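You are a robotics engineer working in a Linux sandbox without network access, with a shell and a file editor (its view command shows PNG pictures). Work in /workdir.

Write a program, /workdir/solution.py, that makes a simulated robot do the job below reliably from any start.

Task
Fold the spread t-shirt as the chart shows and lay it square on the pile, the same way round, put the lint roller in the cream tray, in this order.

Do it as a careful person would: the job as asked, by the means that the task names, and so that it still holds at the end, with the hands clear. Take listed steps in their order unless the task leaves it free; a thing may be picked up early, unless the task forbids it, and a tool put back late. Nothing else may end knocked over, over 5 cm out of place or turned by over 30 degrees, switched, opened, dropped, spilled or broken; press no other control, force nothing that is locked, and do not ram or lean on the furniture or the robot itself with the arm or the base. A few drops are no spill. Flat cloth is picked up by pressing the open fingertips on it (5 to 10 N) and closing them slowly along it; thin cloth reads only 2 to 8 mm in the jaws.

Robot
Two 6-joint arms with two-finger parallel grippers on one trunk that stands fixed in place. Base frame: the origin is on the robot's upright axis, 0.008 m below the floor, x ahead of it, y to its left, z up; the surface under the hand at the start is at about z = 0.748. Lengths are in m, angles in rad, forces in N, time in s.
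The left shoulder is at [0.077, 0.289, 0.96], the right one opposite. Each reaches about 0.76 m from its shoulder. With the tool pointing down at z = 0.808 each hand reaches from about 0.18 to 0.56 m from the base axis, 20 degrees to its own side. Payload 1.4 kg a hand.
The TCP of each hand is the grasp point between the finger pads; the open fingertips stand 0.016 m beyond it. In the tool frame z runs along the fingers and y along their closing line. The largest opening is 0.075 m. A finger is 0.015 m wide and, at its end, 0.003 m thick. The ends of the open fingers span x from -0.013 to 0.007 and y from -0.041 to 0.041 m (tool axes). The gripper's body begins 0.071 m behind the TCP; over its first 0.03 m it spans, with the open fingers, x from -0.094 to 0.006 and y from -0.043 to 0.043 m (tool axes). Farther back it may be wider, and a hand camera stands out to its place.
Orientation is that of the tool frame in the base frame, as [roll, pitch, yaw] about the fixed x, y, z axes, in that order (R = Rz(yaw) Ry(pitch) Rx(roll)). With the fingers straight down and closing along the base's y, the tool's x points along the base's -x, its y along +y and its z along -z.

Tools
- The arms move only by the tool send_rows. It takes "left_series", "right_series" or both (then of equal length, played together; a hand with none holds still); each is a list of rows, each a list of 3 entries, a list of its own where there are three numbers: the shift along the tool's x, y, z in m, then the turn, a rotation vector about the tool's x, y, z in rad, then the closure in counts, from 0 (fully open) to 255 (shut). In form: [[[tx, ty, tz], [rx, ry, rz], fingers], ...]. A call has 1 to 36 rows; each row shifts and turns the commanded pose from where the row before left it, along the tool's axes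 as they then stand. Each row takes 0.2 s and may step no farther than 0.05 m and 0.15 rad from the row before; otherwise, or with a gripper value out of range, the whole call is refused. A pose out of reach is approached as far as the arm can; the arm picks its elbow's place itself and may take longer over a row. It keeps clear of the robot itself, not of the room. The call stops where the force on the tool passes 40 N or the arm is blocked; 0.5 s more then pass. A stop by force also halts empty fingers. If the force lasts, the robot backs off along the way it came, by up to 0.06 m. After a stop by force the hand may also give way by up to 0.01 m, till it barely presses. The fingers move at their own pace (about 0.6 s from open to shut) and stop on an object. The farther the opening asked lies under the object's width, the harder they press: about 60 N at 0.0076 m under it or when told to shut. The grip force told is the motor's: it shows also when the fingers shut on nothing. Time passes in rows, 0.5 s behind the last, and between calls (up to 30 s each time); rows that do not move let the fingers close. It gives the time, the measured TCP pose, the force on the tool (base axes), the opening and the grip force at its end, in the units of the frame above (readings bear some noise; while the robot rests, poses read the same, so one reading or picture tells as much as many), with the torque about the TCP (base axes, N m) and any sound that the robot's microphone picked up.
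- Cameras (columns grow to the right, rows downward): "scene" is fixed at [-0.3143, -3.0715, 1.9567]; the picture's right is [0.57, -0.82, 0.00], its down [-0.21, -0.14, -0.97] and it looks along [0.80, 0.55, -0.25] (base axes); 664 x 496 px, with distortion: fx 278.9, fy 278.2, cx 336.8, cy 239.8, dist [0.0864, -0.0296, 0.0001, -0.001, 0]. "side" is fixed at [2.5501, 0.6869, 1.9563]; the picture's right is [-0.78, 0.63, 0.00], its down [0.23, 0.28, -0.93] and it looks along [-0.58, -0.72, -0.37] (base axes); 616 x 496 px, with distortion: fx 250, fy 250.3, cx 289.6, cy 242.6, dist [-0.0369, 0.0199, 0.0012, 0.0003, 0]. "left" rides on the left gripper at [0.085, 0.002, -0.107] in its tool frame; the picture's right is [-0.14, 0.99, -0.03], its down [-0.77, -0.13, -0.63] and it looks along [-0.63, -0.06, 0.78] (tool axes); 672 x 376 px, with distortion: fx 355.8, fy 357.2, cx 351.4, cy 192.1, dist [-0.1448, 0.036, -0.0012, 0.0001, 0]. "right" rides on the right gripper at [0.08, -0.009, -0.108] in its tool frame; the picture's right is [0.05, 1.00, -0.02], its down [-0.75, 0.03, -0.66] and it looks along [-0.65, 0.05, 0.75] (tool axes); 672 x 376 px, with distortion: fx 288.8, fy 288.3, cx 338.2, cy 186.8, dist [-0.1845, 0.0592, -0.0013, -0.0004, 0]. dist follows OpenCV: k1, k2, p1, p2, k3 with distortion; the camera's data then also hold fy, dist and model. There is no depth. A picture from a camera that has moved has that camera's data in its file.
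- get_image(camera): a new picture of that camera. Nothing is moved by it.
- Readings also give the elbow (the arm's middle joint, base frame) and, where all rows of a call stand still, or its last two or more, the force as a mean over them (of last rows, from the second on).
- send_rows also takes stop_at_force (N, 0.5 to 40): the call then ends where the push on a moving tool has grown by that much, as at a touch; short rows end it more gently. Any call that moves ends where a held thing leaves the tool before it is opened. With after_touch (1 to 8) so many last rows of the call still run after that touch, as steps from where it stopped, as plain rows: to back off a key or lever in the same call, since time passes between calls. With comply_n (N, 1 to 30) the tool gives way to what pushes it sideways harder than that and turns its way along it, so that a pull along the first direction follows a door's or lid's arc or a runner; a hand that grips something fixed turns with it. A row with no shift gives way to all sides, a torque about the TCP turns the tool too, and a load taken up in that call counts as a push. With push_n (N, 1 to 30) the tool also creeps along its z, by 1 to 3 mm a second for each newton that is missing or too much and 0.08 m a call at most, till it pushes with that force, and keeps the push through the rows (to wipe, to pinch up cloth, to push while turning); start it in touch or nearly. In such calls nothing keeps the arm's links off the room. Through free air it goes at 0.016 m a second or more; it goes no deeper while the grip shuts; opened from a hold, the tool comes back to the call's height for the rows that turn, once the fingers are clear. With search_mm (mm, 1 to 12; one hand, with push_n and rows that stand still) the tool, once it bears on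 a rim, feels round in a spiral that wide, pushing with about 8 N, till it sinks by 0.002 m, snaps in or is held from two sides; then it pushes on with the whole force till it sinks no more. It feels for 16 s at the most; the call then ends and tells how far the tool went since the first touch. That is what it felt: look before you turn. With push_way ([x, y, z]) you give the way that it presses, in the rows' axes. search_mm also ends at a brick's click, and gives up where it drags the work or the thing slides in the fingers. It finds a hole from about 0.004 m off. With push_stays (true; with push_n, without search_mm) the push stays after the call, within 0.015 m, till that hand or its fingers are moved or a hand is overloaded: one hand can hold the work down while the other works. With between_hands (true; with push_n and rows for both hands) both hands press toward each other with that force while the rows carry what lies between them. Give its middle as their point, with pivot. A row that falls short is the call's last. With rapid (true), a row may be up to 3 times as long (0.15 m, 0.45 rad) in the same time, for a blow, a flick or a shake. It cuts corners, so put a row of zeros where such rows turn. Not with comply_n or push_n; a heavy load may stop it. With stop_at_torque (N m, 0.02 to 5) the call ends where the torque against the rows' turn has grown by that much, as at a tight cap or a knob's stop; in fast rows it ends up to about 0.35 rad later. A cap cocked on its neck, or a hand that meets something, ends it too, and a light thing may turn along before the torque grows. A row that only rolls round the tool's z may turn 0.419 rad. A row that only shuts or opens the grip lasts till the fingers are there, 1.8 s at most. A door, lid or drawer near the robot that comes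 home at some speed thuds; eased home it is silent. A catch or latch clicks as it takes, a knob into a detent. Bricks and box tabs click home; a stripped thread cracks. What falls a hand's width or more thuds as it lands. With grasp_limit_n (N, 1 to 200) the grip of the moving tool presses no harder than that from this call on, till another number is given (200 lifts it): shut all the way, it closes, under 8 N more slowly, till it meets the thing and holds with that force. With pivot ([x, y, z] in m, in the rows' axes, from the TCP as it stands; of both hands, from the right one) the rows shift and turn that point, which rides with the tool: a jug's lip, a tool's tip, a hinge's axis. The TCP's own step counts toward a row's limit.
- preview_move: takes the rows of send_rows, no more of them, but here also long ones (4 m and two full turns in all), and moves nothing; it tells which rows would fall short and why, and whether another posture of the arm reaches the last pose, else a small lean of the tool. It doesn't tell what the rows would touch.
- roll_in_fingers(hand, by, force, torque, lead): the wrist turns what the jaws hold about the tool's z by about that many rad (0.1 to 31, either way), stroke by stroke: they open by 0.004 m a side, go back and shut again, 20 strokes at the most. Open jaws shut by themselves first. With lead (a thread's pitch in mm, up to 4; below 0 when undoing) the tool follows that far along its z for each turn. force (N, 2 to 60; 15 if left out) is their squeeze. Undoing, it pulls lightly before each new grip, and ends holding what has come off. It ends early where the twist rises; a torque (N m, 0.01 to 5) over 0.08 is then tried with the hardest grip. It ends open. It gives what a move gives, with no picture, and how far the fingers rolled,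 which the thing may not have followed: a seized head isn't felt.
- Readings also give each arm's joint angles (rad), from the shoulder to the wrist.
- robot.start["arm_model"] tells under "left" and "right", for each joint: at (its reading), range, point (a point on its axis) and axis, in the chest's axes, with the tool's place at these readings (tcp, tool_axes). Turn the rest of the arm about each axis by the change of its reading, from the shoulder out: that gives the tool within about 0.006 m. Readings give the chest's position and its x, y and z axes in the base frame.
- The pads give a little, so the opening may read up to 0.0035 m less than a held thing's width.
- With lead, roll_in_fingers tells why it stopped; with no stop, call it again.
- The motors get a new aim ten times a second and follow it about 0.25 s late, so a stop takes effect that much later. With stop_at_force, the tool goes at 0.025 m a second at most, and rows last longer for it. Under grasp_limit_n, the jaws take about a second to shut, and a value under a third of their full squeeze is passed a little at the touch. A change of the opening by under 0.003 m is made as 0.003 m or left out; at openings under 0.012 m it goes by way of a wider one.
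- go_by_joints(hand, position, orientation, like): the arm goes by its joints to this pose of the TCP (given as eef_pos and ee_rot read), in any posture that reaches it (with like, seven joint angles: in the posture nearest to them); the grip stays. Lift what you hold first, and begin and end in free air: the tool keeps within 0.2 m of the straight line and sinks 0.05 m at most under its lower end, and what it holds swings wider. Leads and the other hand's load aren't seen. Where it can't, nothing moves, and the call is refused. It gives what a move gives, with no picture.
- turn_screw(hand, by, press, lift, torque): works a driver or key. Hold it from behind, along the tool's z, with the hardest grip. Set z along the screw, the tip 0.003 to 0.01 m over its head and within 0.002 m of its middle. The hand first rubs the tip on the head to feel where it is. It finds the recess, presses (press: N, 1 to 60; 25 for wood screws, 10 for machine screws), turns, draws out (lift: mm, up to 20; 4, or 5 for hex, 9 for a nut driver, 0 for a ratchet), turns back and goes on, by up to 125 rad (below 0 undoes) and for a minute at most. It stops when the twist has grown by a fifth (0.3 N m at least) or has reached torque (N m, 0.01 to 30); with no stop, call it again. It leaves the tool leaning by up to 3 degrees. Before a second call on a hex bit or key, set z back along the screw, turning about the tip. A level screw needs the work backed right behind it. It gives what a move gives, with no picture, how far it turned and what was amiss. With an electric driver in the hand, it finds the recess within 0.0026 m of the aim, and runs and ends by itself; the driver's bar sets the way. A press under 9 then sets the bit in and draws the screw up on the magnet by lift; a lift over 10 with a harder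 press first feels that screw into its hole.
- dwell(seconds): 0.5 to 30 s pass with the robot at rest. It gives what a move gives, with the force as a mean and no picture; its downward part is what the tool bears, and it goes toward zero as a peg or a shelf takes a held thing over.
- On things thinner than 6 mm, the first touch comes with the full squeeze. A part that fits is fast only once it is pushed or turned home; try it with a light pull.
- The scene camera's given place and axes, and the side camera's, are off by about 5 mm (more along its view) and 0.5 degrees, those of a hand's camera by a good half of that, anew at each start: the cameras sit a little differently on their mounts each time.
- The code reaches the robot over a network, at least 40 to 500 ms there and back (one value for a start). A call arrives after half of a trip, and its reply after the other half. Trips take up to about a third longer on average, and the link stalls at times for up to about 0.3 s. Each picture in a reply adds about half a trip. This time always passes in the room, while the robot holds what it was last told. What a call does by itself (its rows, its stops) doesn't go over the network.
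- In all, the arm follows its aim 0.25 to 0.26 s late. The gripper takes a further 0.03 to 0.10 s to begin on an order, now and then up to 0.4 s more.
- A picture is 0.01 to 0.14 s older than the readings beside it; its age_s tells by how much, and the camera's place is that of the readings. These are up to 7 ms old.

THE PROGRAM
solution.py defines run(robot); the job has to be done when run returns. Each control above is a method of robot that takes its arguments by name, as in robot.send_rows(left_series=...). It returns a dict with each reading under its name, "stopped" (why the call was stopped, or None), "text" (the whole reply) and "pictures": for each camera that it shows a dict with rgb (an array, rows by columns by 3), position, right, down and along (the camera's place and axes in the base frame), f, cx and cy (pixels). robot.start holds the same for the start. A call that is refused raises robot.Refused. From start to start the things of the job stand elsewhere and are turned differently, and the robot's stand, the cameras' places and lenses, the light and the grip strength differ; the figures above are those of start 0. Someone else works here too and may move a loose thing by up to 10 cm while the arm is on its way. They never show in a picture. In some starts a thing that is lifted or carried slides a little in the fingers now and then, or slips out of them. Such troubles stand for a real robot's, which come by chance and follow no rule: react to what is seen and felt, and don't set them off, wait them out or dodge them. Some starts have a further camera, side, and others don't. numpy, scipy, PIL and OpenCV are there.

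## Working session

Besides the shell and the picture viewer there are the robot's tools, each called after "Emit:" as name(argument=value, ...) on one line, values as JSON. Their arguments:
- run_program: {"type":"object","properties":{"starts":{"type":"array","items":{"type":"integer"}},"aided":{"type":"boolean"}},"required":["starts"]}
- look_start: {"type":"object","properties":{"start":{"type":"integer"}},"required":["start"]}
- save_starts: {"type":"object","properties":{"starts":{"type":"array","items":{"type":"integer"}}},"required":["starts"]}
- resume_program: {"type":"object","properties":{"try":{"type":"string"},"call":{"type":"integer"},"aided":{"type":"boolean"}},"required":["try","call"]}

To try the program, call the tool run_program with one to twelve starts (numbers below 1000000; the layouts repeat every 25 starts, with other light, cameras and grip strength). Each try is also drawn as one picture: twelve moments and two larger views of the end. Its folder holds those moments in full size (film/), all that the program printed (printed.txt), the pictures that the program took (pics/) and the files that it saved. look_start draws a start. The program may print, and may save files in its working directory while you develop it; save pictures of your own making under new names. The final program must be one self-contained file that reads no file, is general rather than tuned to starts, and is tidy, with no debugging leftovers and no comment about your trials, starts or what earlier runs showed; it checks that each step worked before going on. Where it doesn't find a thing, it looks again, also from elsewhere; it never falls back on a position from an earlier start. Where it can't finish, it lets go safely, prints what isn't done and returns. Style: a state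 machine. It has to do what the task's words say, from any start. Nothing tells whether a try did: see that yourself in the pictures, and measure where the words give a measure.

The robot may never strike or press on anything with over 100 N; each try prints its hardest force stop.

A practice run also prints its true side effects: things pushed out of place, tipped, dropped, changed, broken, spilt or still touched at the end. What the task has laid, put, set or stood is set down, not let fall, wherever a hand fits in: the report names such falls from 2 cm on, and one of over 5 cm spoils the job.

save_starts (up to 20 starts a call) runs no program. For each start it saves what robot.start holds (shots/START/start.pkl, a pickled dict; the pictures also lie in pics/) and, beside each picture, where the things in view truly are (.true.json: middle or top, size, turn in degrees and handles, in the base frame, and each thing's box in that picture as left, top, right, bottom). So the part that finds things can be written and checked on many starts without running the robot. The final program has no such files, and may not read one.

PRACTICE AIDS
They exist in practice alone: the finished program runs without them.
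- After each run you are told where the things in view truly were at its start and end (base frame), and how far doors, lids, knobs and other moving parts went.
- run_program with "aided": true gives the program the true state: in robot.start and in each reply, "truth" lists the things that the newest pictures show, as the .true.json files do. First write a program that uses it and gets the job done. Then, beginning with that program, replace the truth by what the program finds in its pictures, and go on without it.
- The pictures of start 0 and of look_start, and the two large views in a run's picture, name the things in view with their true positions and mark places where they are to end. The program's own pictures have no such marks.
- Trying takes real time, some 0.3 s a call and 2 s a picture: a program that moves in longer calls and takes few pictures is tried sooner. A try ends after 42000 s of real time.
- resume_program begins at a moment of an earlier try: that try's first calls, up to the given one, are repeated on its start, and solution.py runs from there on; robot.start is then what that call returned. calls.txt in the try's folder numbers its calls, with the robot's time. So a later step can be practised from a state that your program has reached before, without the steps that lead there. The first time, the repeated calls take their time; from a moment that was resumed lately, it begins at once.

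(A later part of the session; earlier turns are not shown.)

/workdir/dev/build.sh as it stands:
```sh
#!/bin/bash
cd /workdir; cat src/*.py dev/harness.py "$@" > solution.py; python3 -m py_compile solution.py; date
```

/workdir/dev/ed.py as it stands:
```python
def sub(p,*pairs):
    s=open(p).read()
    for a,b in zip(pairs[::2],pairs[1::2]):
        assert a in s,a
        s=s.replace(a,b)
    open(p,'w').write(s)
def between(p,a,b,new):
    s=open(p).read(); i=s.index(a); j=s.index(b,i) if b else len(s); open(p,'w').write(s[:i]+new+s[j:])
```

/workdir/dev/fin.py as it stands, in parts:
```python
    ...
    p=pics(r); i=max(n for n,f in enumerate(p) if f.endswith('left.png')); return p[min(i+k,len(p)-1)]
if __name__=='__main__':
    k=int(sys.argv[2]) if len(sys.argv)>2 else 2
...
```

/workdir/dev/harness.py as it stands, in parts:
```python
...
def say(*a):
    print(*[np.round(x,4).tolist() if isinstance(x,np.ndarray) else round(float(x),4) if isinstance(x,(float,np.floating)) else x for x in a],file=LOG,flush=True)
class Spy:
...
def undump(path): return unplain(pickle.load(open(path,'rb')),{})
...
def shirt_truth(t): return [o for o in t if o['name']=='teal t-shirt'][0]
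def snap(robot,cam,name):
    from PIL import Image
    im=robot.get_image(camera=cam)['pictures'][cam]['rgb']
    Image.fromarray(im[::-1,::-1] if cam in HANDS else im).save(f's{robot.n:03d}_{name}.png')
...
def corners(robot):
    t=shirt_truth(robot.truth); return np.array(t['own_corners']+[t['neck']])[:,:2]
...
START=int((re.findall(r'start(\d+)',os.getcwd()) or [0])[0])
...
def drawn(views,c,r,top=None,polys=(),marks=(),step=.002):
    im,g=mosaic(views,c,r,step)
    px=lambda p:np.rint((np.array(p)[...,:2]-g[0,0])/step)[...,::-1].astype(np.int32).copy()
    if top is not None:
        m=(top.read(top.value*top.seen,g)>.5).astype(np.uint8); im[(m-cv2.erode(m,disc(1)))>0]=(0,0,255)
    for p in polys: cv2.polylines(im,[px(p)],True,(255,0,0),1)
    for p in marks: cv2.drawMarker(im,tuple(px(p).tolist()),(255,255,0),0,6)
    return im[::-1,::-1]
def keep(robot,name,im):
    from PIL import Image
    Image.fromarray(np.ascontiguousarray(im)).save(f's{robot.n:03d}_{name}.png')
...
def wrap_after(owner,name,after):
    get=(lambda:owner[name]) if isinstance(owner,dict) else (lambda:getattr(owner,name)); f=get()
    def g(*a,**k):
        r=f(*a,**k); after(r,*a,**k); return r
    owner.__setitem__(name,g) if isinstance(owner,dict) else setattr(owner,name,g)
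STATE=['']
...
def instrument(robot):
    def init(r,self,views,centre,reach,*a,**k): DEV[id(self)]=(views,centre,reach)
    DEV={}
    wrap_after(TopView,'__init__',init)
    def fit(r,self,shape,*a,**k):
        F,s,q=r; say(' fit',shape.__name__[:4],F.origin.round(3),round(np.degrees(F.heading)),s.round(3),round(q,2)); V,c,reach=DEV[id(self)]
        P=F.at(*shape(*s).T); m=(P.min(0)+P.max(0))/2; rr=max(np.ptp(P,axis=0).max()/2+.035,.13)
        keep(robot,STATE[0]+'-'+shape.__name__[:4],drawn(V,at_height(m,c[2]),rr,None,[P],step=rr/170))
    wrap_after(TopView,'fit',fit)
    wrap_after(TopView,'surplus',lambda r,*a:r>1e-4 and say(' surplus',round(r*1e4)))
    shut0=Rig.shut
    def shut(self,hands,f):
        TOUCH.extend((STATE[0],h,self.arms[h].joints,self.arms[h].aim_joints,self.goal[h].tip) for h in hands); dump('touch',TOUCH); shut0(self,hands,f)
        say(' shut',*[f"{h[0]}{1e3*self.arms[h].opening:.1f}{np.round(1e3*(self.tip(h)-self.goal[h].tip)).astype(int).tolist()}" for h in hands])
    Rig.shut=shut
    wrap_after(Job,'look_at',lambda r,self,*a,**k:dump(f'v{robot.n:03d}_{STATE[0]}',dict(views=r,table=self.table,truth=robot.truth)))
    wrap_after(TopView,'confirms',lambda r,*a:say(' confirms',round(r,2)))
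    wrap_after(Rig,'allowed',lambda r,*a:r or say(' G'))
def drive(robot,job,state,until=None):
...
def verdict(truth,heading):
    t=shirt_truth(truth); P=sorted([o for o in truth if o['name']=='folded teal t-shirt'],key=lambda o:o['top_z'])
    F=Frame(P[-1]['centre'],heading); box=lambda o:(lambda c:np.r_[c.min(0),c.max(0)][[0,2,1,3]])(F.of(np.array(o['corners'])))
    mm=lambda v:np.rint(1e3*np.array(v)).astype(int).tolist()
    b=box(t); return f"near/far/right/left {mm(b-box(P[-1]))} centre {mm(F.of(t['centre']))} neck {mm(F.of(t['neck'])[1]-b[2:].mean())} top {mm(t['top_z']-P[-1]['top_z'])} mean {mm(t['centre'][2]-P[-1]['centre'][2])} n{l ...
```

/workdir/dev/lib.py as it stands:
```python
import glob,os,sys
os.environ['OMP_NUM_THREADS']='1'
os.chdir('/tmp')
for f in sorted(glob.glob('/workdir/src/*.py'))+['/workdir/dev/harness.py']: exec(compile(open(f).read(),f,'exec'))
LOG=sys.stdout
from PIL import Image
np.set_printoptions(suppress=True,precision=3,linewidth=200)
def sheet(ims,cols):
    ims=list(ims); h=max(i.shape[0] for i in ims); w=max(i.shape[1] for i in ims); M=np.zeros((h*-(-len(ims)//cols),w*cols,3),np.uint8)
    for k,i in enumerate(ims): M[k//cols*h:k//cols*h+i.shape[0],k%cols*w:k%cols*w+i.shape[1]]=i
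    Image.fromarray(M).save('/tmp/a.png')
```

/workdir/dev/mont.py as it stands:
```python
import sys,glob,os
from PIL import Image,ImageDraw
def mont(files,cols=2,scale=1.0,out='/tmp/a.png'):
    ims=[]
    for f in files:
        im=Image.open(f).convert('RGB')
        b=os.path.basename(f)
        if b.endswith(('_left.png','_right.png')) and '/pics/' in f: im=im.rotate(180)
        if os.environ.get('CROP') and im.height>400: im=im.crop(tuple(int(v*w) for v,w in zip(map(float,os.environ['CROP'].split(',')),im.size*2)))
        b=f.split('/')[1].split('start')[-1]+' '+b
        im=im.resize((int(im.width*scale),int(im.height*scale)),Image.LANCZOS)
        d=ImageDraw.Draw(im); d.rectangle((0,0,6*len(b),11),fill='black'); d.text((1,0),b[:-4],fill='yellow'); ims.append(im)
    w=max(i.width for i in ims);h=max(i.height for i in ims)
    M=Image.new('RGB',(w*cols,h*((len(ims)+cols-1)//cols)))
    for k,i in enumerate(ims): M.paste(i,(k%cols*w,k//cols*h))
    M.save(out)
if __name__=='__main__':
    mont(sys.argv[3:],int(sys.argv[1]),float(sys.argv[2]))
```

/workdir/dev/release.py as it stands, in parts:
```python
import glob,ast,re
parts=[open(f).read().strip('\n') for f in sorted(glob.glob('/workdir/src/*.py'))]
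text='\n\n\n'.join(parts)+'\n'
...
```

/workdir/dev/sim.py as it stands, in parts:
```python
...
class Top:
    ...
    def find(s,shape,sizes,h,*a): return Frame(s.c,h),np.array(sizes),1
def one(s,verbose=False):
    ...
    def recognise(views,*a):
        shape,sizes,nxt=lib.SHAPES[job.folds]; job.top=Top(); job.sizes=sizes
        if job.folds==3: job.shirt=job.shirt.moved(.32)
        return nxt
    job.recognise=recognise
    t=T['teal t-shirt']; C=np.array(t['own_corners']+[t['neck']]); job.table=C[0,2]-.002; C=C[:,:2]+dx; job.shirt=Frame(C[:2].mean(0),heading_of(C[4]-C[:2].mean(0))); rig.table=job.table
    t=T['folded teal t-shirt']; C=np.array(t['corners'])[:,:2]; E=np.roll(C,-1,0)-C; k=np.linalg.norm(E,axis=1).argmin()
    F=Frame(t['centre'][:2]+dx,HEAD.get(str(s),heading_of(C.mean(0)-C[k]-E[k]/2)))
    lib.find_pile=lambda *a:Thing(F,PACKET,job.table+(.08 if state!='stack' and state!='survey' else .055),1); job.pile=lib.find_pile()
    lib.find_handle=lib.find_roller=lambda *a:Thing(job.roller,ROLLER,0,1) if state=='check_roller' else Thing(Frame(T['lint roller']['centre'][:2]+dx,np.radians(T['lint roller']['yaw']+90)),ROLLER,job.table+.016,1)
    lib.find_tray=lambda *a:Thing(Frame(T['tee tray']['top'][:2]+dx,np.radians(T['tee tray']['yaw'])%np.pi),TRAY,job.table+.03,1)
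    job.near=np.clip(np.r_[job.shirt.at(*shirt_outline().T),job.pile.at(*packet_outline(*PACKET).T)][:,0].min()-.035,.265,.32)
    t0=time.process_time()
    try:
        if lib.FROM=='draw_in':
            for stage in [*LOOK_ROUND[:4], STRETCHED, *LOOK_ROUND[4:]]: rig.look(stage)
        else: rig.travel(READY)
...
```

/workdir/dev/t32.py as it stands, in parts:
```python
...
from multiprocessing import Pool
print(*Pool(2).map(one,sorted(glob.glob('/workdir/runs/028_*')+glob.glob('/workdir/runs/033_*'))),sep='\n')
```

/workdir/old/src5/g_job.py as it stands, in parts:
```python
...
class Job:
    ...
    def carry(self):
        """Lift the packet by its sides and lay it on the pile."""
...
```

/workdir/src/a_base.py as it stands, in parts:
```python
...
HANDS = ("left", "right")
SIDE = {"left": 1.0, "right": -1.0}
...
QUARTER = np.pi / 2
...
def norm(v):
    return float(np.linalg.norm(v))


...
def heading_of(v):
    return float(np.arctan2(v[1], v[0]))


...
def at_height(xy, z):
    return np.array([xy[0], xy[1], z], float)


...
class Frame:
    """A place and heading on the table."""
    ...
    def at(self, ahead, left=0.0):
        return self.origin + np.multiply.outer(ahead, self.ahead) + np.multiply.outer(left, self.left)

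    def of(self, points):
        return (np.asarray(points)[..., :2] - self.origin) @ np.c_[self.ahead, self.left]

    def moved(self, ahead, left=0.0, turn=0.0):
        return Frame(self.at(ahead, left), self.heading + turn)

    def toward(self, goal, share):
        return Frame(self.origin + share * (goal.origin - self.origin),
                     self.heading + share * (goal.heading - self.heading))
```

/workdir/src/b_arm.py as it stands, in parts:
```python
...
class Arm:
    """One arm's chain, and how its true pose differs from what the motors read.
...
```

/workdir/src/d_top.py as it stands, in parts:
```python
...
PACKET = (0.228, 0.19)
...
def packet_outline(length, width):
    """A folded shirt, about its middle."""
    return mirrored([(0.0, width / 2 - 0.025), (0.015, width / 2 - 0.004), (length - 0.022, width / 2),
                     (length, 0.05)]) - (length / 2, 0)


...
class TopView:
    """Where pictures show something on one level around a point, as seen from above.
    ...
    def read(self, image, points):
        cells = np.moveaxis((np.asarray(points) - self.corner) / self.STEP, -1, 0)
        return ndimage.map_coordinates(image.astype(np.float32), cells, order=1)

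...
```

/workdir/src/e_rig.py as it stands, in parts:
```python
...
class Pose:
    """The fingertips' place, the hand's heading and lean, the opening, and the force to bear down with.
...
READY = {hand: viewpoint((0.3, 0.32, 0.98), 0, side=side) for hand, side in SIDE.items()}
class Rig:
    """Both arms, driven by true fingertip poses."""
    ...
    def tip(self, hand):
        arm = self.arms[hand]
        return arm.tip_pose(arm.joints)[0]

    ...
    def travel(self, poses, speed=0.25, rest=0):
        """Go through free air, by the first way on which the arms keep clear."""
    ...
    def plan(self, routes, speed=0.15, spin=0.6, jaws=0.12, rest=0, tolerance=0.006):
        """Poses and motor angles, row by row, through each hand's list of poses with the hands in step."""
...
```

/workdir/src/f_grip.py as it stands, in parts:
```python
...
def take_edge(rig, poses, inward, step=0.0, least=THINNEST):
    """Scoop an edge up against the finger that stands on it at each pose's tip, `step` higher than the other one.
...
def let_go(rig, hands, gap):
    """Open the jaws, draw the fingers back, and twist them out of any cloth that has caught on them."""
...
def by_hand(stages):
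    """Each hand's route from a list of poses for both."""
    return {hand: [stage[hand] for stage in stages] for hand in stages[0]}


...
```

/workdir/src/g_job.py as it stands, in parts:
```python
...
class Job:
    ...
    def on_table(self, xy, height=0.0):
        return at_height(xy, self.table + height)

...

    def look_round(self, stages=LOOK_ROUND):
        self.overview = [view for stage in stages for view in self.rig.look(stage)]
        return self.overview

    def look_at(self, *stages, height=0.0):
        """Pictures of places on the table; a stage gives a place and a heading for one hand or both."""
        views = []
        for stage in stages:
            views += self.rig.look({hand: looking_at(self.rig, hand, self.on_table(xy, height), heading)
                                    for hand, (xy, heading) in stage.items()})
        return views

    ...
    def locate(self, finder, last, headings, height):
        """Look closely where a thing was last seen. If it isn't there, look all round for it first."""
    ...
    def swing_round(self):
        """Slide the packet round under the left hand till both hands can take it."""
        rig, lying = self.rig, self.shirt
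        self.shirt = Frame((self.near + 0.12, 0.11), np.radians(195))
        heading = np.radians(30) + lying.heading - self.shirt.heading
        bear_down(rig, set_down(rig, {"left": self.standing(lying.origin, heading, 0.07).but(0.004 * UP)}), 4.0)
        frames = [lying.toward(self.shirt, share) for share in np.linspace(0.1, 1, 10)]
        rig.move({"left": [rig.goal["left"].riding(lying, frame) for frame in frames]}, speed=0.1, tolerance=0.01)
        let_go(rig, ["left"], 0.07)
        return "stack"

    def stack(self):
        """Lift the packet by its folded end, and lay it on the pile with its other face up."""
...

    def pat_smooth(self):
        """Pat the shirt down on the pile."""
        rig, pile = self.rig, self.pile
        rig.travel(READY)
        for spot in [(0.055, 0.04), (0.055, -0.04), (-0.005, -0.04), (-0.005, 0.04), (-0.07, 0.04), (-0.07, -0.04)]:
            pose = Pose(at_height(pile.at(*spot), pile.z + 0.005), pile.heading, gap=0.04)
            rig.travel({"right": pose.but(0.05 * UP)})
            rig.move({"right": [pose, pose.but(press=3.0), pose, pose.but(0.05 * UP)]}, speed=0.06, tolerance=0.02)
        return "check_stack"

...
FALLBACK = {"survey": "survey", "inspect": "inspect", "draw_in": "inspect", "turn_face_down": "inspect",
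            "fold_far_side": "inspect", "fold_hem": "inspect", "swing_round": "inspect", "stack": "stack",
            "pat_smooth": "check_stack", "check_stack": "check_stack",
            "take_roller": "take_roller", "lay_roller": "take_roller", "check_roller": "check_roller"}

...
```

```bash
cd /workdir/dev && ROWS=1 python3 sim.py 5 > /tmp/o.txt; sed -n '/^stack/,/^pat/p' /tmp/o.txt | tail -72 | awk 'NR%4==0 || /rows/' | cut -c1-110; echo; sed -n '/^fold_hem/,/^inspect/p' /tmp/o.txt | tail -28 | awk 'NR%3==0'| cut -c1-70
```

```text
  rows 9 0.20 l [0.3  0.32 0.98] h0 [0. 0.] m0 r [ 0.3  -0.32  0.98] h-0 [ 0. -0.] m0
  rows 8 0.16 r [ 0.299 -0.313  1.029] h70 [ 6. -7.] m0
  rows 8 0.21 r [ 0.241 -0.253  1.016] h-0 [4. 2.] m0
  rows 8 0.21 r [ 0.308 -0.192  1.036] h-69 [ 3. 10.] m0
  rows 6 0.25 r [ 0.3  -0.32  0.98] h-0 [-0. -0.] m0
  rows 8 0.29 l [0.405 0.059 0.98 ] h69 [ -4. -11.] m0
  rows 8 0.22 l [0.292 0.131 0.974] h-11 [-7. -0.] m0
  rows 8 0.24 l [0.411 0.174 0.977] h-90 [4. 9.] m0
  rows 13 0.25 l [0.469 0.202 0.788] h-75 [  3. -25.] m0 r [0.503 0.072 0.788] h-82 [-8. 27.] m0
  rows 7 0.03 l [0.469 0.202 0.748] h-75 [  3. -25.] m0 r [0.503 0.072 0.748] h-82 [-8. 27.] m0
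  rows 5 0.02 l [0.449 0.197 0.748] h-75 [ -3. -26.] m0 r [0.484 0.067 0.748] h-82 [-13.  26.] m0
       l [0.431 0.192 0.783] h-75 [  6. -24.] r [0.465 0.062 0.784] h-75 [-6. 24.]
       l [0.411 0.186 0.852] h-75 [  6. -24.] r [0.446 0.057 0.852] h-75 [-6. 24.]
       l [0.376 0.177 0.916] h-75 [  6. -24.] r [0.411 0.048 0.916] h-75 [-6. 24.]
       l [0.363 0.174 0.989] h-75 [  6. -24.] r [0.398 0.044 0.989] h-75 [-6. 24.]
       l [0.369 0.135 1.026] h-76 [  6. -24.] r [0.403 0.006 1.026] h-76 [-6. 24.]
       l [0.394 0.062 1.026] h-77 [  6. -24.] r [ 0.425 -0.068  1.026] h-77 [-3. 25.]
       l [ 0.42  -0.013  1.026] h-78 [  7. -25.] r [ 0.448 -0.144  1.026] h-80 [ 1. 26.]
       l [ 0.445 -0.087  1.026] h-79 [ 15. -34.] r [ 0.471 -0.219  1.026] h-82 [ 6. 25.]
       l [ 0.47  -0.16   1.026] h-79 [ 22. -44.] r [ 0.493 -0.292  1.026] h-85 [12. 24.]
  rows 37 0.21 l [ 0.47  -0.16   1.026] h-79 [ 22. -44.] m1 r [ 0.493 -0.292  1.026] h-85 [12. 24.] m0
  rows 18 0.22 l [ 0.258 -0.198  0.824] h-77 [ 24. -15.] m2 r [ 0.279 -0.33   0.823] h-80 [41. 33.] m0
  rows 2 0.00 l [ 0.258 -0.198  0.824] h-77 [ 24. -15.] m2 r [ 0.279 -0.33   0.823] h-80 [41. 33.] m0
  rows 10 0.22 l [ 0.23  -0.189  0.875] h-83 [ 41. -21.] m1 r [ 0.258 -0.347  0.875] h-74 [36. 38.] m0

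       l [0.36  0.067 0.806] h-0 [ -0. -18.]
       l [0.36  0.122 0.816] h0 [  0. -31.]
       l [0.36  0.192 0.838] h0 [  0. -39.]
       l [0.36  0.262 0.856] h0 [  0. -44.]
       l [0.36  0.329 0.863] h0 [  0. -48.]
       l [0.36  0.394 0.856] h1 [  3. -49.]
       l [0.36  0.416 0.806] h1 [  1. -50.]
       l [0.36  0.401 0.776] h-0 [ -0. -52.]
  rows 10 0.15 l [0.36  0.428 0.828] h2 [  4. -48.] m0
```

```bash
cd /workdir/dev && cat > /tmp/t.py <<'EOF'
import sys; sys.path.insert(0,'/workdir/dev')
from ed import *
S='/workdir/src/'
between(S+'g_job.py','''        return "stack"

    def stack(self):''','''    def pat_smooth(''','''        return "take_packet"

    def take_packet(self):
        """Take the packet by both corners of its folded end."""
        rig, middle = self.rig, self.shirt.origin
        rig.travel(READY)
        self.pile = self.locate(find_pile, self.pile, (1.2, 0.0, -1.2), 0.06)
        rig.travel({"right": READY["right"]})
        views = self.look_at(*[{"left": (middle + (dx, 0), heading)}
                               for dx, heading in ((0.04, 1.2), (-0.02, -0.2), (0.04, -QUARTER))])
        top = TopView(views, self.on_table(middle, 0.012), 0.2, folded, 0.8)
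        packet, sizes, share = top.find(packet_outline, PACKET, self.shirt.heading, 0.64)
        if share < 0.55 or abs(sizes[0] - PACKET[0]) > 0.05:
            return "inspect"
        astray = norm(packet.origin - middle) > 0.05 or abs(packet.heading - self.shirt.heading) > 0.35
        self.shirt, self.sizes = packet, sizes
        if astray:
            return "swing_round"
        take_edge(rig, self.abreast(self.folded_end(), self.table, gap=0.072), dict.fromkeys(HANDS, packet.ahead),
                  0.005, 0.0035)
        return "stack"

    def stack(self):
        """Lift the packet, and lay it on the pile with its other face up."""
        rig, pile, end = self.rig, self.pile, self.folded_end()
        over = pile.moved(0.126, -0.003)
        lifting = [self.abreast(end.moved(-back), self.table + height) for back, height in
                   [(0.0, 0.02), (0.015, 0.09), (0.06, 0.17), (0.08, 0.28)]]
        lifting += [self.abreast(end.moved(-0.08).toward(over, share), pile.z + 0.225) for share in (0.33, 0.67, 1.0)]
        laying = [self.abreast(over.moved(-back), pile.z + height, lean) for back, height, lean in
                  [(0.0, 0.19, 0.0), (0.05, 0.14, 0.2), (0.125, 0.085, 0.5), (0.175, 0.05, 0.7),
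                   (0.103 + self.sizes[0] / 2, 0.022, 0.8)]]
        carry(rig, by_hand(lifting), by_hand(laying), speed=0.11)
        let_go(rig, HANDS, 0.025)
        return "pat_smooth"

''')
sub(S+'g_job.py','''    def look_round(self,''','''    def folded_end(self):
        """The middle between the places at which the packet is held, facing away from its collar."""
        return self.shirt.moved(0.045 - self.sizes[0] / 2, turn=-np.pi)

    def abreast(self, frame, z, lean=0.0, gap=0.0):
        """Both hands' poses on either side of a frame, as they hold the packet's corners."""
        return {hand: Pose(at_height(frame.at(0.0, side * (self.sizes[1] / 2 - 0.028)), z), frame.heading - QUARTER,
                           lean * frame.ahead - side * 0.43 * frame.left, gap, level=float(gap > 0))
                for hand, side in SIDE.items()}

    def look_round(self,''',
'''"swing_round": "inspect", "stack": "stack",
            "pat_smooth": "check_stack", "check_stack": "check_stack",
            "take_roller": "take_roller", "lay_roller": "take_roller", "check_roller": "check_roller"}''','''"swing_round": "inspect", "take_packet": "take_packet",
            "stack": "take_packet", "pat_smooth": "check_stack", "check_stack": "check_stack",
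            "take_roller": "take_roller", "lay_roller": "take_roller", "check_roller": "check_roller"}''')
sub('/workdir/dev/sim.py',"state!='stack' and","state!='take_packet' and")
EOF
python3 /tmp/t.py; cat > e22.py <<'EOF'
def load(robot):
    """Find the saved state that matches the resumed moment."""
    import glob
    q=np.array(robot.start['left_joint angles'])[Arm.JOINTS]; qr=np.array(robot.start['right_joint angles'])[Arm.JOINTS]
    for f in sorted(glob.glob(f'/workdir/runs/*_start{START}/at*.pkl'),reverse=True):
        d=undump(f); A=d['rig'].arms
        if np.abs(A['left'].joints-q).max()+np.abs(A['right'].joints-qr).max()<.0045 and (not SRC or any(s in f for s in SRC)):
            robot=Spy(robot,d['n']); d['rig'].robot=robot; say('from',f); return robot,d['job'],f.split('/')[-1][6:-4]
def main(robot):
    robot,job,state=load(robot); instrument(robot); rig=job.rig
    if state=='stack' and rig.arms['left'].gap>0: state='take_packet'
    if 'setup' in globals(): setup(robot,job)
    last=[]
    wrap_after(Job,'look_at',lambda r,*a,**k:last.__setitem__(slice(None),r))
    def located(now,self,finder,*a):
        if STATE[0]=='check_stack':
            b=job.pile; keep(robot,'final',drawn(last,at_height(b.origin,b.z+.012),.17,None,[b.at(*packet_outline(*b.sizes).T)],step=.001))
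            say(verdict(robot.truth,b.heading),'| seen',np.rint(1e3*np.r_[b.of(now.origin),now.sizes-b.sizes,now.z-b.z]).astype(int).tolist(),round(np.degrees(now.heading-b.heading)))
    wrap_after(Job,'locate',located)
    drive(robot,job,state,UNTIL)
EOF
cat > e23.py <<'EOF'
SRC=['035_']; UNTIL='pat_smooth'
def setup(robot,job):
    send0=Rig.send
    def send(self,plan):
        if STATE[0]!='stack' or len(plan)<8: return send0(self,plan)
        n=9 if len(plan)>25 else 5
        for k in range(0,len(plan),n):
            send0(self,plan[k:k+n]); snap(robot,'left','c'); snap(robot,'right','r')
            F=Frame((self.tip('left')+self.tip('right'))/2,heading_of(self.tip('left')-self.tip('right'))-QUARTER); t=shirt_truth(robot.truth)
            P=np.array([t['centre']]+t['own_corners']+[t['neck']]); say(robot.n,np.rint(1e3*np.c_[F.of(P),P[:,2]-self.tip('left')[2]]).astype(int).tolist())
    Rig.send=send
EOF
./build.sh dev/e22.py dev/e23.py
```

```text
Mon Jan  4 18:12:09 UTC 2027
```

Emit:
resume_program(try="035_start130", call=132, aided=true)

```text
start 130: the program ran to its end; ended at 165 s after 0 calls; force stops 0; side effects: none; picture: runs/036_start130/film.png
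truly, at the start (base frame, m): teal t-shirt middle [0.49, 0.142, 0.749], its own corners (two of the hem, then the upper outer ends) [[0.261, 0.313, 0.748], [0.255, -0.02, 0.749], [0.6, -0.113, 0.749], [0.609, 0.392, 0.749]], the middle of its top edge [0.693, 0.138, 0.748], 100% lying open; lint roller middle [0.351, -0.447, 0.766], turned -79.0 degrees; tee tray top [0.564, -0.332, 0.751], turned -77.0 degrees; folded teal t-shirt middle [0.357, -0.245, 0.796]; folded teal t-shirt middle [0.351, -0.245, 0.776]; folded teal t-shirt middle [0.358, -0.25, 0.756]; cream tray middle [0.564, -0.332, 0.762], turned -77.0 degrees
truly, at the end (base frame, m): teal t-shirt middle [0.398, 0.123, 0.76], its own corners (two of the hem, then the upper outer ends) [[0.285, 0.148, 0.753], [0.314, 0.087, 0.772], [0.353, 0.169, 0.753], [0.4, 0.086, 0.758]], the middle of its top edge [0.291, 0.095, 0.748], 27% lying open; lint roller middle [0.351, -0.447, 0.766], turned -79.0 degrees; tee tray top [0.564, -0.332, 0.751], turned -77.0 degrees; folded teal t-shirt middle [0.357, -0.245, 0.796]; folded teal t-shirt middle [0.351, -0.245, 0.776]; folded teal t-shirt middle [0.358, -0.25, 0.756]; cream tray middle [0.564, -0.332, 0.762], turned -77.0 degrees; t-shirt price sign middle [0.798, 0.177, 0.79], turned -67.0 degrees
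```

```bash
cd /workdir && cat runs/036_start130/log.txt; ls -d runs/036*; cd dev; python3 - <<'EOF'
from lib import *
d=undump('/workdir/runs/035_start130/at132_stack.pkl'); print([a.joints for a in d['rig'].arms.values()])
EOF
grep -l "undump" e1*.py | tail -2; cat e19.py | head -12
```

```text
from /workdir/runs/035_start130/at132_stack.pkl
EXC [('main', 1598), ('drive', 1565)] KeyError('take_packet')
runs/036_start130
[array([0.41 , 0.667, 1.525, 0.986, 1.552, 0.953]), array([ 0.735,  0.583,  1.075,  1.475,  1.66 , -0.846])]
def main(robot):
    robot=Spy(robot); rig=Rig(robot)
    def pics(n):
        snap(robot,'right',n); say(n); brief(robot)
    def go(rows,**k): robot.send_rows(left_series=rows,right_series=rows,**k)
    def r(z=0,g=153,x=0,y=0,t=(0,0,0)): return [[x,y,z],list(t),g]
    go([r(0,200),r()]); go([r(-.015)]*2); pics('up')
    robot.dwell(seconds=5); pics('dwell')
    for a in (.12,.2,.3):
        go([r(t=(0,0,s*a)) for s in (1,1,-1,-1)]); pics('twist+')
        go([r(t=(0,0,-s*a)) for s in (1,1,-1,-1)]); pics('twist-')
    go([r(-.015)]*2); pics('up')
```

```bash
cd /workdir/dev && sed -i "s/instrument(robot); rig=job.rig$/instrument(robot); rig=job.rig; job.visits=Counter(job.visits)/" e22.py && ./build.sh dev/e22.py dev/e23.py
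```

```text
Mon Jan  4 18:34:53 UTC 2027
```

Emit:
resume_program(try="035_start130", call=132, aided=true)

```text
start 130: the program ran to its end; ended at 240 s after 67 calls; force stops 0; side effects: none; picture: runs/037_start130/film.png
truly, at the start (base frame, m): teal t-shirt middle [0.49, 0.142, 0.749], its own corners (two of the hem, then the upper outer ends) [[0.261, 0.313, 0.748], [0.255, -0.02, 0.749], [0.6, -0.113, 0.749], [0.609, 0.392, 0.749]], the middle of its top edge [0.693, 0.138, 0.748], 100% lying open; lint roller middle [0.351, -0.447, 0.766], turned -79.0 degrees; tee tray top [0.564, -0.332, 0.751], turned -77.0 degrees; folded teal t-shirt middle [0.357, -0.245, 0.796]; folded teal t-shirt middle [0.351, -0.245, 0.776]; folded teal t-shirt middle [0.358, -0.25, 0.756]; cream tray middle [0.564, -0.332, 0.762], turned -77.0 degrees
truly, at the end (base frame, m): teal t-shirt middle [0.353, -0.248, 0.818], its own corners (two of the hem, then the upper outer ends) [[0.398, -0.165, 0.817], [0.464, -0.315, 0.807], [0.401, -0.201, 0.828], [0.377, -0.28, 0.812]], the middle of its top edge [0.465, -0.238, 0.808], 29% lying open; lint roller middle [0.351, -0.447, 0.766], turned -79.0 degrees; tee tray top [0.564, -0.332, 0.751], turned -77.0 degrees; folded teal t-shirt middle [0.351, -0.246, 0.793]; folded teal t-shirt middle [0.349, -0.245, 0.774]; folded teal t-shirt middle [0.358, -0.25, 0.755]; cream tray middle [0.564, -0.332, 0.762], turned -77.0 degrees; small fig jam jar middle [0.395, -0.773, 0.774], turned -100.0 degrees
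```

```bash
cd /workdir && cat runs/037_start130/log.txt | sed 's/, /,/g'; python3 dev/mont.py 4 0.6 runs/037_start130/s*_c.png runs/037_start130/s*_r.png
```

```text
from /workdir/runs/035_start130/at132_stack.pkl
take_packet 132
 fit pack [0.35,-0.245] 10 [0.231,0.19] 1.0
 fit pack [0.38,0.118] 192 [0.216,0.195] 0.99
 shut l8.3[-1,1,2] r7.0[1,3,0]
stack 161
165 [[-24,3,-61],[-98,54,-119],[-100,-23,-112],[-35,57,-98],[-17,-34,-74],[-103,0,-123]]
168 [[3,1,-74],[-24,74,-166],[-7,-56,-186],[8,47,-123],[9,-37,-79],[14,-5,-193]]
171 [[2,4,-76],[-31,79,-164],[-6,-54,-191],[3,53,-124],[8,-31,-81],[10,2,-196]]
174 [[6,1,-72],[-15,64,-163],[3,-59,-188],[1,48,-121],[12,-30,-75],[14,-3,-192]]
177 [[7,1,-73],[-14,64,-164],[5,-59,-189],[1,48,-122],[13,-29,-76],[16,-3,-193]]
181 [[16,1,-71],[16,69,-143],[35,-56,-156],[17,41,-131],[17,-32,-79],[68,-3,-167]]
184 [[51,2,-45],[86,74,-79],[108,-57,-95],[93,42,-70],[55,-30,-54],[145,-3,-105]]
187 [[75,2,-14],[131,76,-20],[172,-77,-32],[129,42,-8],[92,-33,-25],[187,-3,-34]]
190 [[76,3,-4],[127,78,-4],[176,-78,-10],[124,43,8],[96,-32,-9],[185,-1,-13]]
196 [[109,-1,-18],[167,74,-19],[208,-85,-29],[163,38,-8],[128,-36,-24],[221,-9,-28]]
199 [[111,0,-44],[170,73,-45],[208,-86,-55],[166,37,-34],[129,-36,-50],[223,-10,-54]]
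```

View /tmp/a.png

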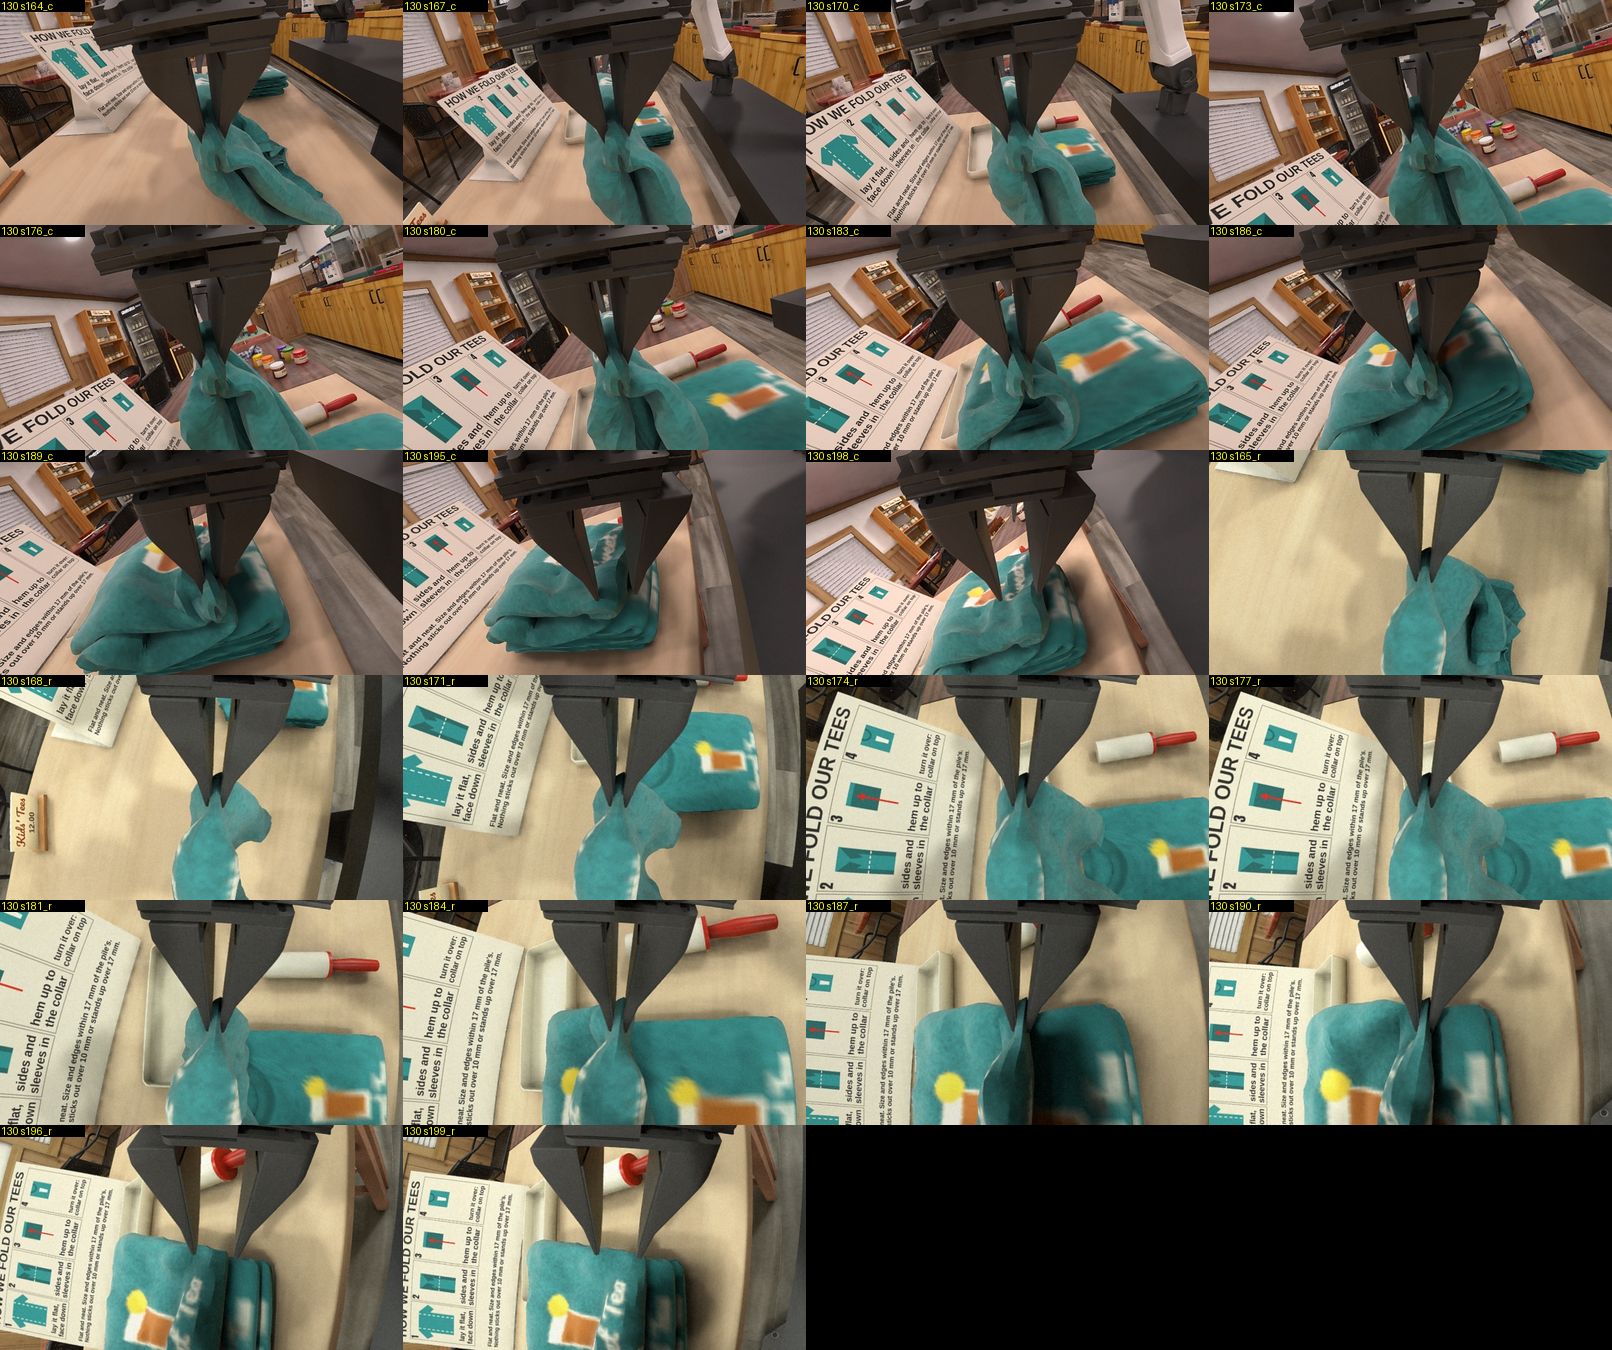

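```bash
cd /workdir/dev && python3 - <<'EOF'
from ed import *
sub('harness.py',"    wrap_after(Rig,'allowed'","""    wrap_after(globals(),'carry',lambda r,rig,*legs,**k:say(' end',*[f"{h[0]}{1e3*rig.arms[h].opening:.1f}{np.rint(1e3*(rig.tip(h)-rig.goal[h].tip)).astype(int).tolist()}" for h in legs[0]]))
    wrap_after(Rig,'allowed'""")
EOF
./build.sh dev/e22.py dev/e23.py
```

```text
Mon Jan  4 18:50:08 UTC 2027
```

Emit:
resume_program(try="035_start105", call=132, aided=true)

```text
start 105: the program ran to its end; ended at 253 s after 67 calls; force stops 0; side effects: none; picture: runs/038_start105/film.png
truly, at the start (base frame, m): teal t-shirt middle [0.49, 0.142, 0.749], its own corners (two of the hem, then the upper outer ends) [[0.261, 0.313, 0.748], [0.255, -0.02, 0.749], [0.6, -0.113, 0.749], [0.609, 0.392, 0.749]], the middle of its top edge [0.693, 0.138, 0.748], 100% lying open; lint roller middle [0.351, -0.447, 0.766], turned -79.0 degrees; tee tray top [0.564, -0.332, 0.751], turned -77.0 degrees; folded teal t-shirt middle [0.357, -0.245, 0.796]; folded teal t-shirt middle [0.351, -0.245, 0.776]; folded teal t-shirt middle [0.358, -0.25, 0.756]; cream tray middle [0.564, -0.332, 0.762], turned -77.0 degrees
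truly, at the end (base frame, m): teal t-shirt middle [0.348, -0.24, 0.817], its own corners (two of the hem, then the upper outer ends) [[0.417, -0.181, 0.817], [0.447, -0.307, 0.815], [0.395, -0.18, 0.831], [0.371, -0.286, 0.815]], the middle of its top edge [0.457, -0.203, 0.808], 30% lying open; lint roller middle [0.351, -0.447, 0.766], turned -79.0 degrees; tee tray top [0.564, -0.332, 0.751], turned -77.0 degrees; folded teal t-shirt middle [0.355, -0.245, 0.794]; folded teal t-shirt middle [0.35, -0.245, 0.774]; folded teal t-shirt middle [0.358, -0.25, 0.756]; cream tray middle [0.564, -0.332, 0.762], turned -77.0 degrees; small fig jam jar middle [0.395, -0.773, 0.774], turned -100.0 degrees
```

```bash
cd /workdir && cat runs/038_start105/log.txt | sed 's/, /,/g'; ls runs/038_start105/film | tr '\n' ' '; python3 dev/mont.py 4 0.6 $(ls runs/038_start105/s*_r.png | sed -n '1p;2p;5p;6p;7p;8p;9p;11p')
```

```text
from /workdir/runs/035_start105/at132_stack.pkl
take_packet 132
 fit pack [0.349,-0.242] 10 [0.23,0.191] 1.0
 fit pack [0.379,0.123] 191 [0.215,0.197] 0.9
 shut l7.6[-1,3,1] r5.1[1,-2,-2]
stack 161
165 [[-23,7,-60],[-100,55,-112],[-98,-28,-108],[-31,69,-96],[-16,-42,-79],[-104,18,-120]]
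168 [[6,7,-75],[-15,61,-168],[-4,-54,-186],[18,68,-113],[9,-40,-91],[19,27,-194]]
171 [[7,6,-75],[-13,60,-168],[-1,-55,-186],[19,68,-115],[10,-41,-91],[19,25,-193]]
174 [[9,4,-72],[-3,43,-164],[-5,-60,-186],[37,56,-122],[6,-47,-81],[65,14,-183]]
177 [[10,5,-72],[-3,43,-164],[-4,-59,-186],[38,56,-122],[7,-46,-81],[65,14,-183]]
181 [[20,5,-70],[32,46,-140],[33,-67,-147],[48,59,-122],[13,-46,-83],[75,19,-176]]
184 [[55,5,-42],[105,46,-77],[106,-69,-83],[110,59,-60],[60,-44,-50],[152,19,-106]]
187 [[78,5,-13],[147,52,-19],[157,-71,-17],[132,59,-5],[90,-43,-20],[190,25,-29]]
190 [[79,6,-4],[154,55,-3],[165,-74,-6],[132,59,10],[93,-43,-7],[189,27,-13]]
 end l7.3[3,-1,8] r4.9[1,0,1]
196 [[108,5,-20],[185,53,-20],[195,-76,-22],[163,57,-6],[123,-44,-22],[221,25,-29]]
199 [[109,8,-51],[187,54,-51],[195,-75,-53],[165,59,-37],[124,-42,-53],[222,26,-60]]
00_0s.png 01_20s.png 02_39s.png 03_60s.png 04_77s.png 05_91s.png 06_117s.png 07_131s.png 08_162s.png 09_192s.png 10_216s.png 11_253s.png 
```

View /tmp/a.png

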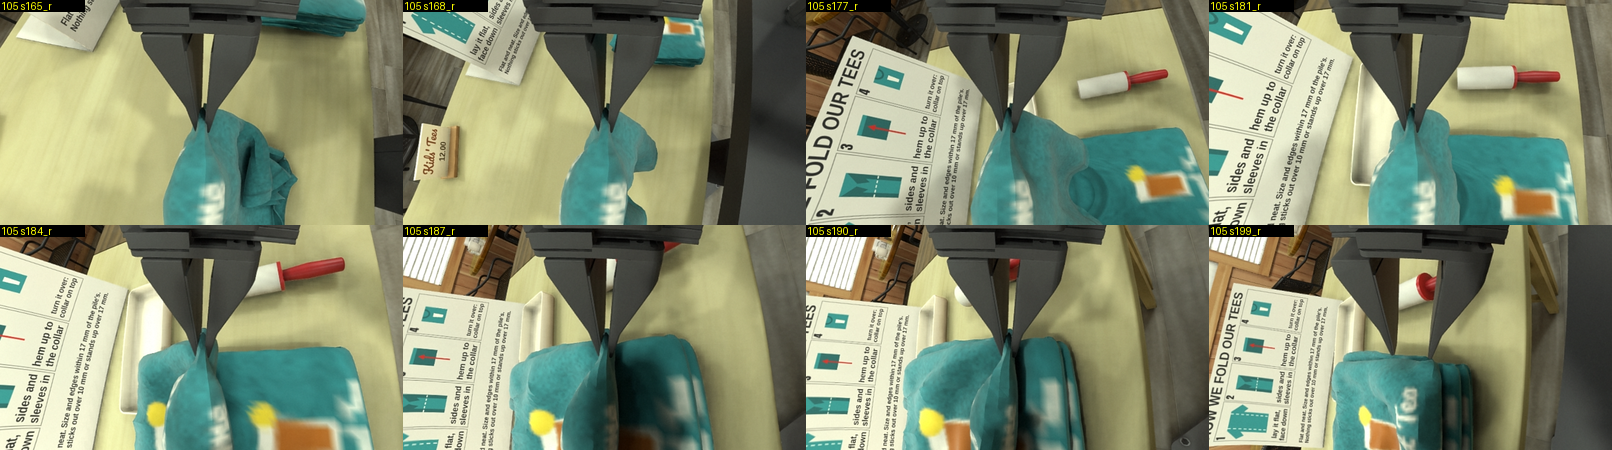

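```bash
cd /workdir/dev && cat > pk.py <<'EOF'
from lib import *
def cases():
    for r in sorted(glob.glob('/workdir/runs/028_*')+glob.glob('/workdir/runs/033_*')+glob.glob('/workdir/runs/035_*')):
        for f in sorted(glob.glob(r+'/v*_stack.pkl')):
            d=undump(f)
            if d['views'][0].arm.hand=='left': yield r,d; break
if __name__=='__main__':
    ims=[]
    for r,d in cases():
        t=shirt_truth(d['truth']); c=at_height(t['centre'],d['table']+.012)
        top=TopView(d['views'],c,.2,folded,.8); F,s,q=top.find(packet_outline,PACKET,np.radians(195),.64)
        v=re.findall(r'left (\[.*?\]) centre (\[.*?\]) neck (-?\d+)',open(r+'/log.txt').read())
        sh=re.findall(r'shut l([\d.]+).*? r([\d.]+)',open(r+'/log.txt').read().split('\nstack')[1])
        print(r.split('start')[1],round(np.degrees(F.heading)),'neck',np.rint(1e3*F.of(t['neck'])*(1,-1)).astype(int),sh[0],'final',v[0][0].replace(' ','') if v else '',v[0][2] if v else '')
        im=drawn(d['views'],c,.16,top,[F.at(*packet_outline(*s).T)],[t['neck']],step=.0013).copy(); cv2.putText(im,r.split('start')[1],(2,14),0,.5,(255,255,0)); ims.append(im)
    sheet(ims[-18:],6)
EOF
python3 pk.py
```

```text
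50 191 neck [103   8] ('6.5', '6.5') final [17,28,10,20] 15
51 188 neck [103   6] ('8.6', '6.8') final [13,18,8,1] 6
52 183 neck [95 10] ('8.4', '7.8') final [12,18,10,11] 12
54 194 neck [97  7] ('8.4', '7.0') final [14,23,9,-2] 9
55 191 neck [97  6] ('7.2', '6.3') final [30,30,3,4] 15
57 181 neck [101   6] ('6.4', '7.3') final [4,18,2,-3] 18
58 187 neck [90  1] ('7.7', '5.1') final [21,33,15,-8] 8
64 189 neck [97  2] ('7.5', '7.8') final  
66 192 neck [105   2] ('7.0', '6.6') final [4,18,4,-3] 6
70 189 neck [98  8] ('6.7', '7.1') final [11,28,3,-5] -1
71 190 neck [95  3] ('7.6', '7.6') final [17,19,11,0] 10
73 192 neck [102   6] ('7.8', '7.7') final [17,11,4,0] 4
75 193 neck [94 -3] ('6.8', '5.8') final [11,9,-7,4] -11
78 195 neck [92  8] ('7.5', '6.8') final [5,16,-2,-8] 15
80 185 neck [89 -5] ('7.6', '6.2') final [10,1,6,3] -3
81 191 neck [97  5] ('7.0', '8.4') final [-7,2,-4,-11] 5
82 191 neck [100   9] ('7.6', '7.6') final [-10,15,2,-9] 11
84 193 neck [93  5] ('8.7', '6.6') final [-18,-10,13,7] 8
85 193 neck [95 14] ('7.4', '7.1') final [-1,4,8,2] 10
86 193 neck [93  6] ('9.0', '6.4') final [-5,-2,0,-8] 10
89 194 neck [100  12] ('8.5', '7.8') final [-3,13,1,-12] 12
95 185 neck [97 10] ('7.3', '7.5') final [0,4,7,-9] 8
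97 188 neck [96 12] ('7.7', '7.5') final [-1,-2,6,-3] 10
100 192 neck [95  2] ('8.5', '6.7') final [0,-2,7,9] 17
105 190 neck [93 10] ('7.9', '5.2') final [12,1,-6,15] 22
125 193 neck [92  4] ('8.4', '7.3') final [6,6,3,-4] 11
130 192 neck [92 -5] ('8.7', '6.3') final [21,17,-18,2] 0
133 191 neck [92  0] ('7.8', '4.6') final [3,9,15,13] 1
155 191 neck [95  6] ('7.8', '6.5') final [10,12,12,4] 9
```

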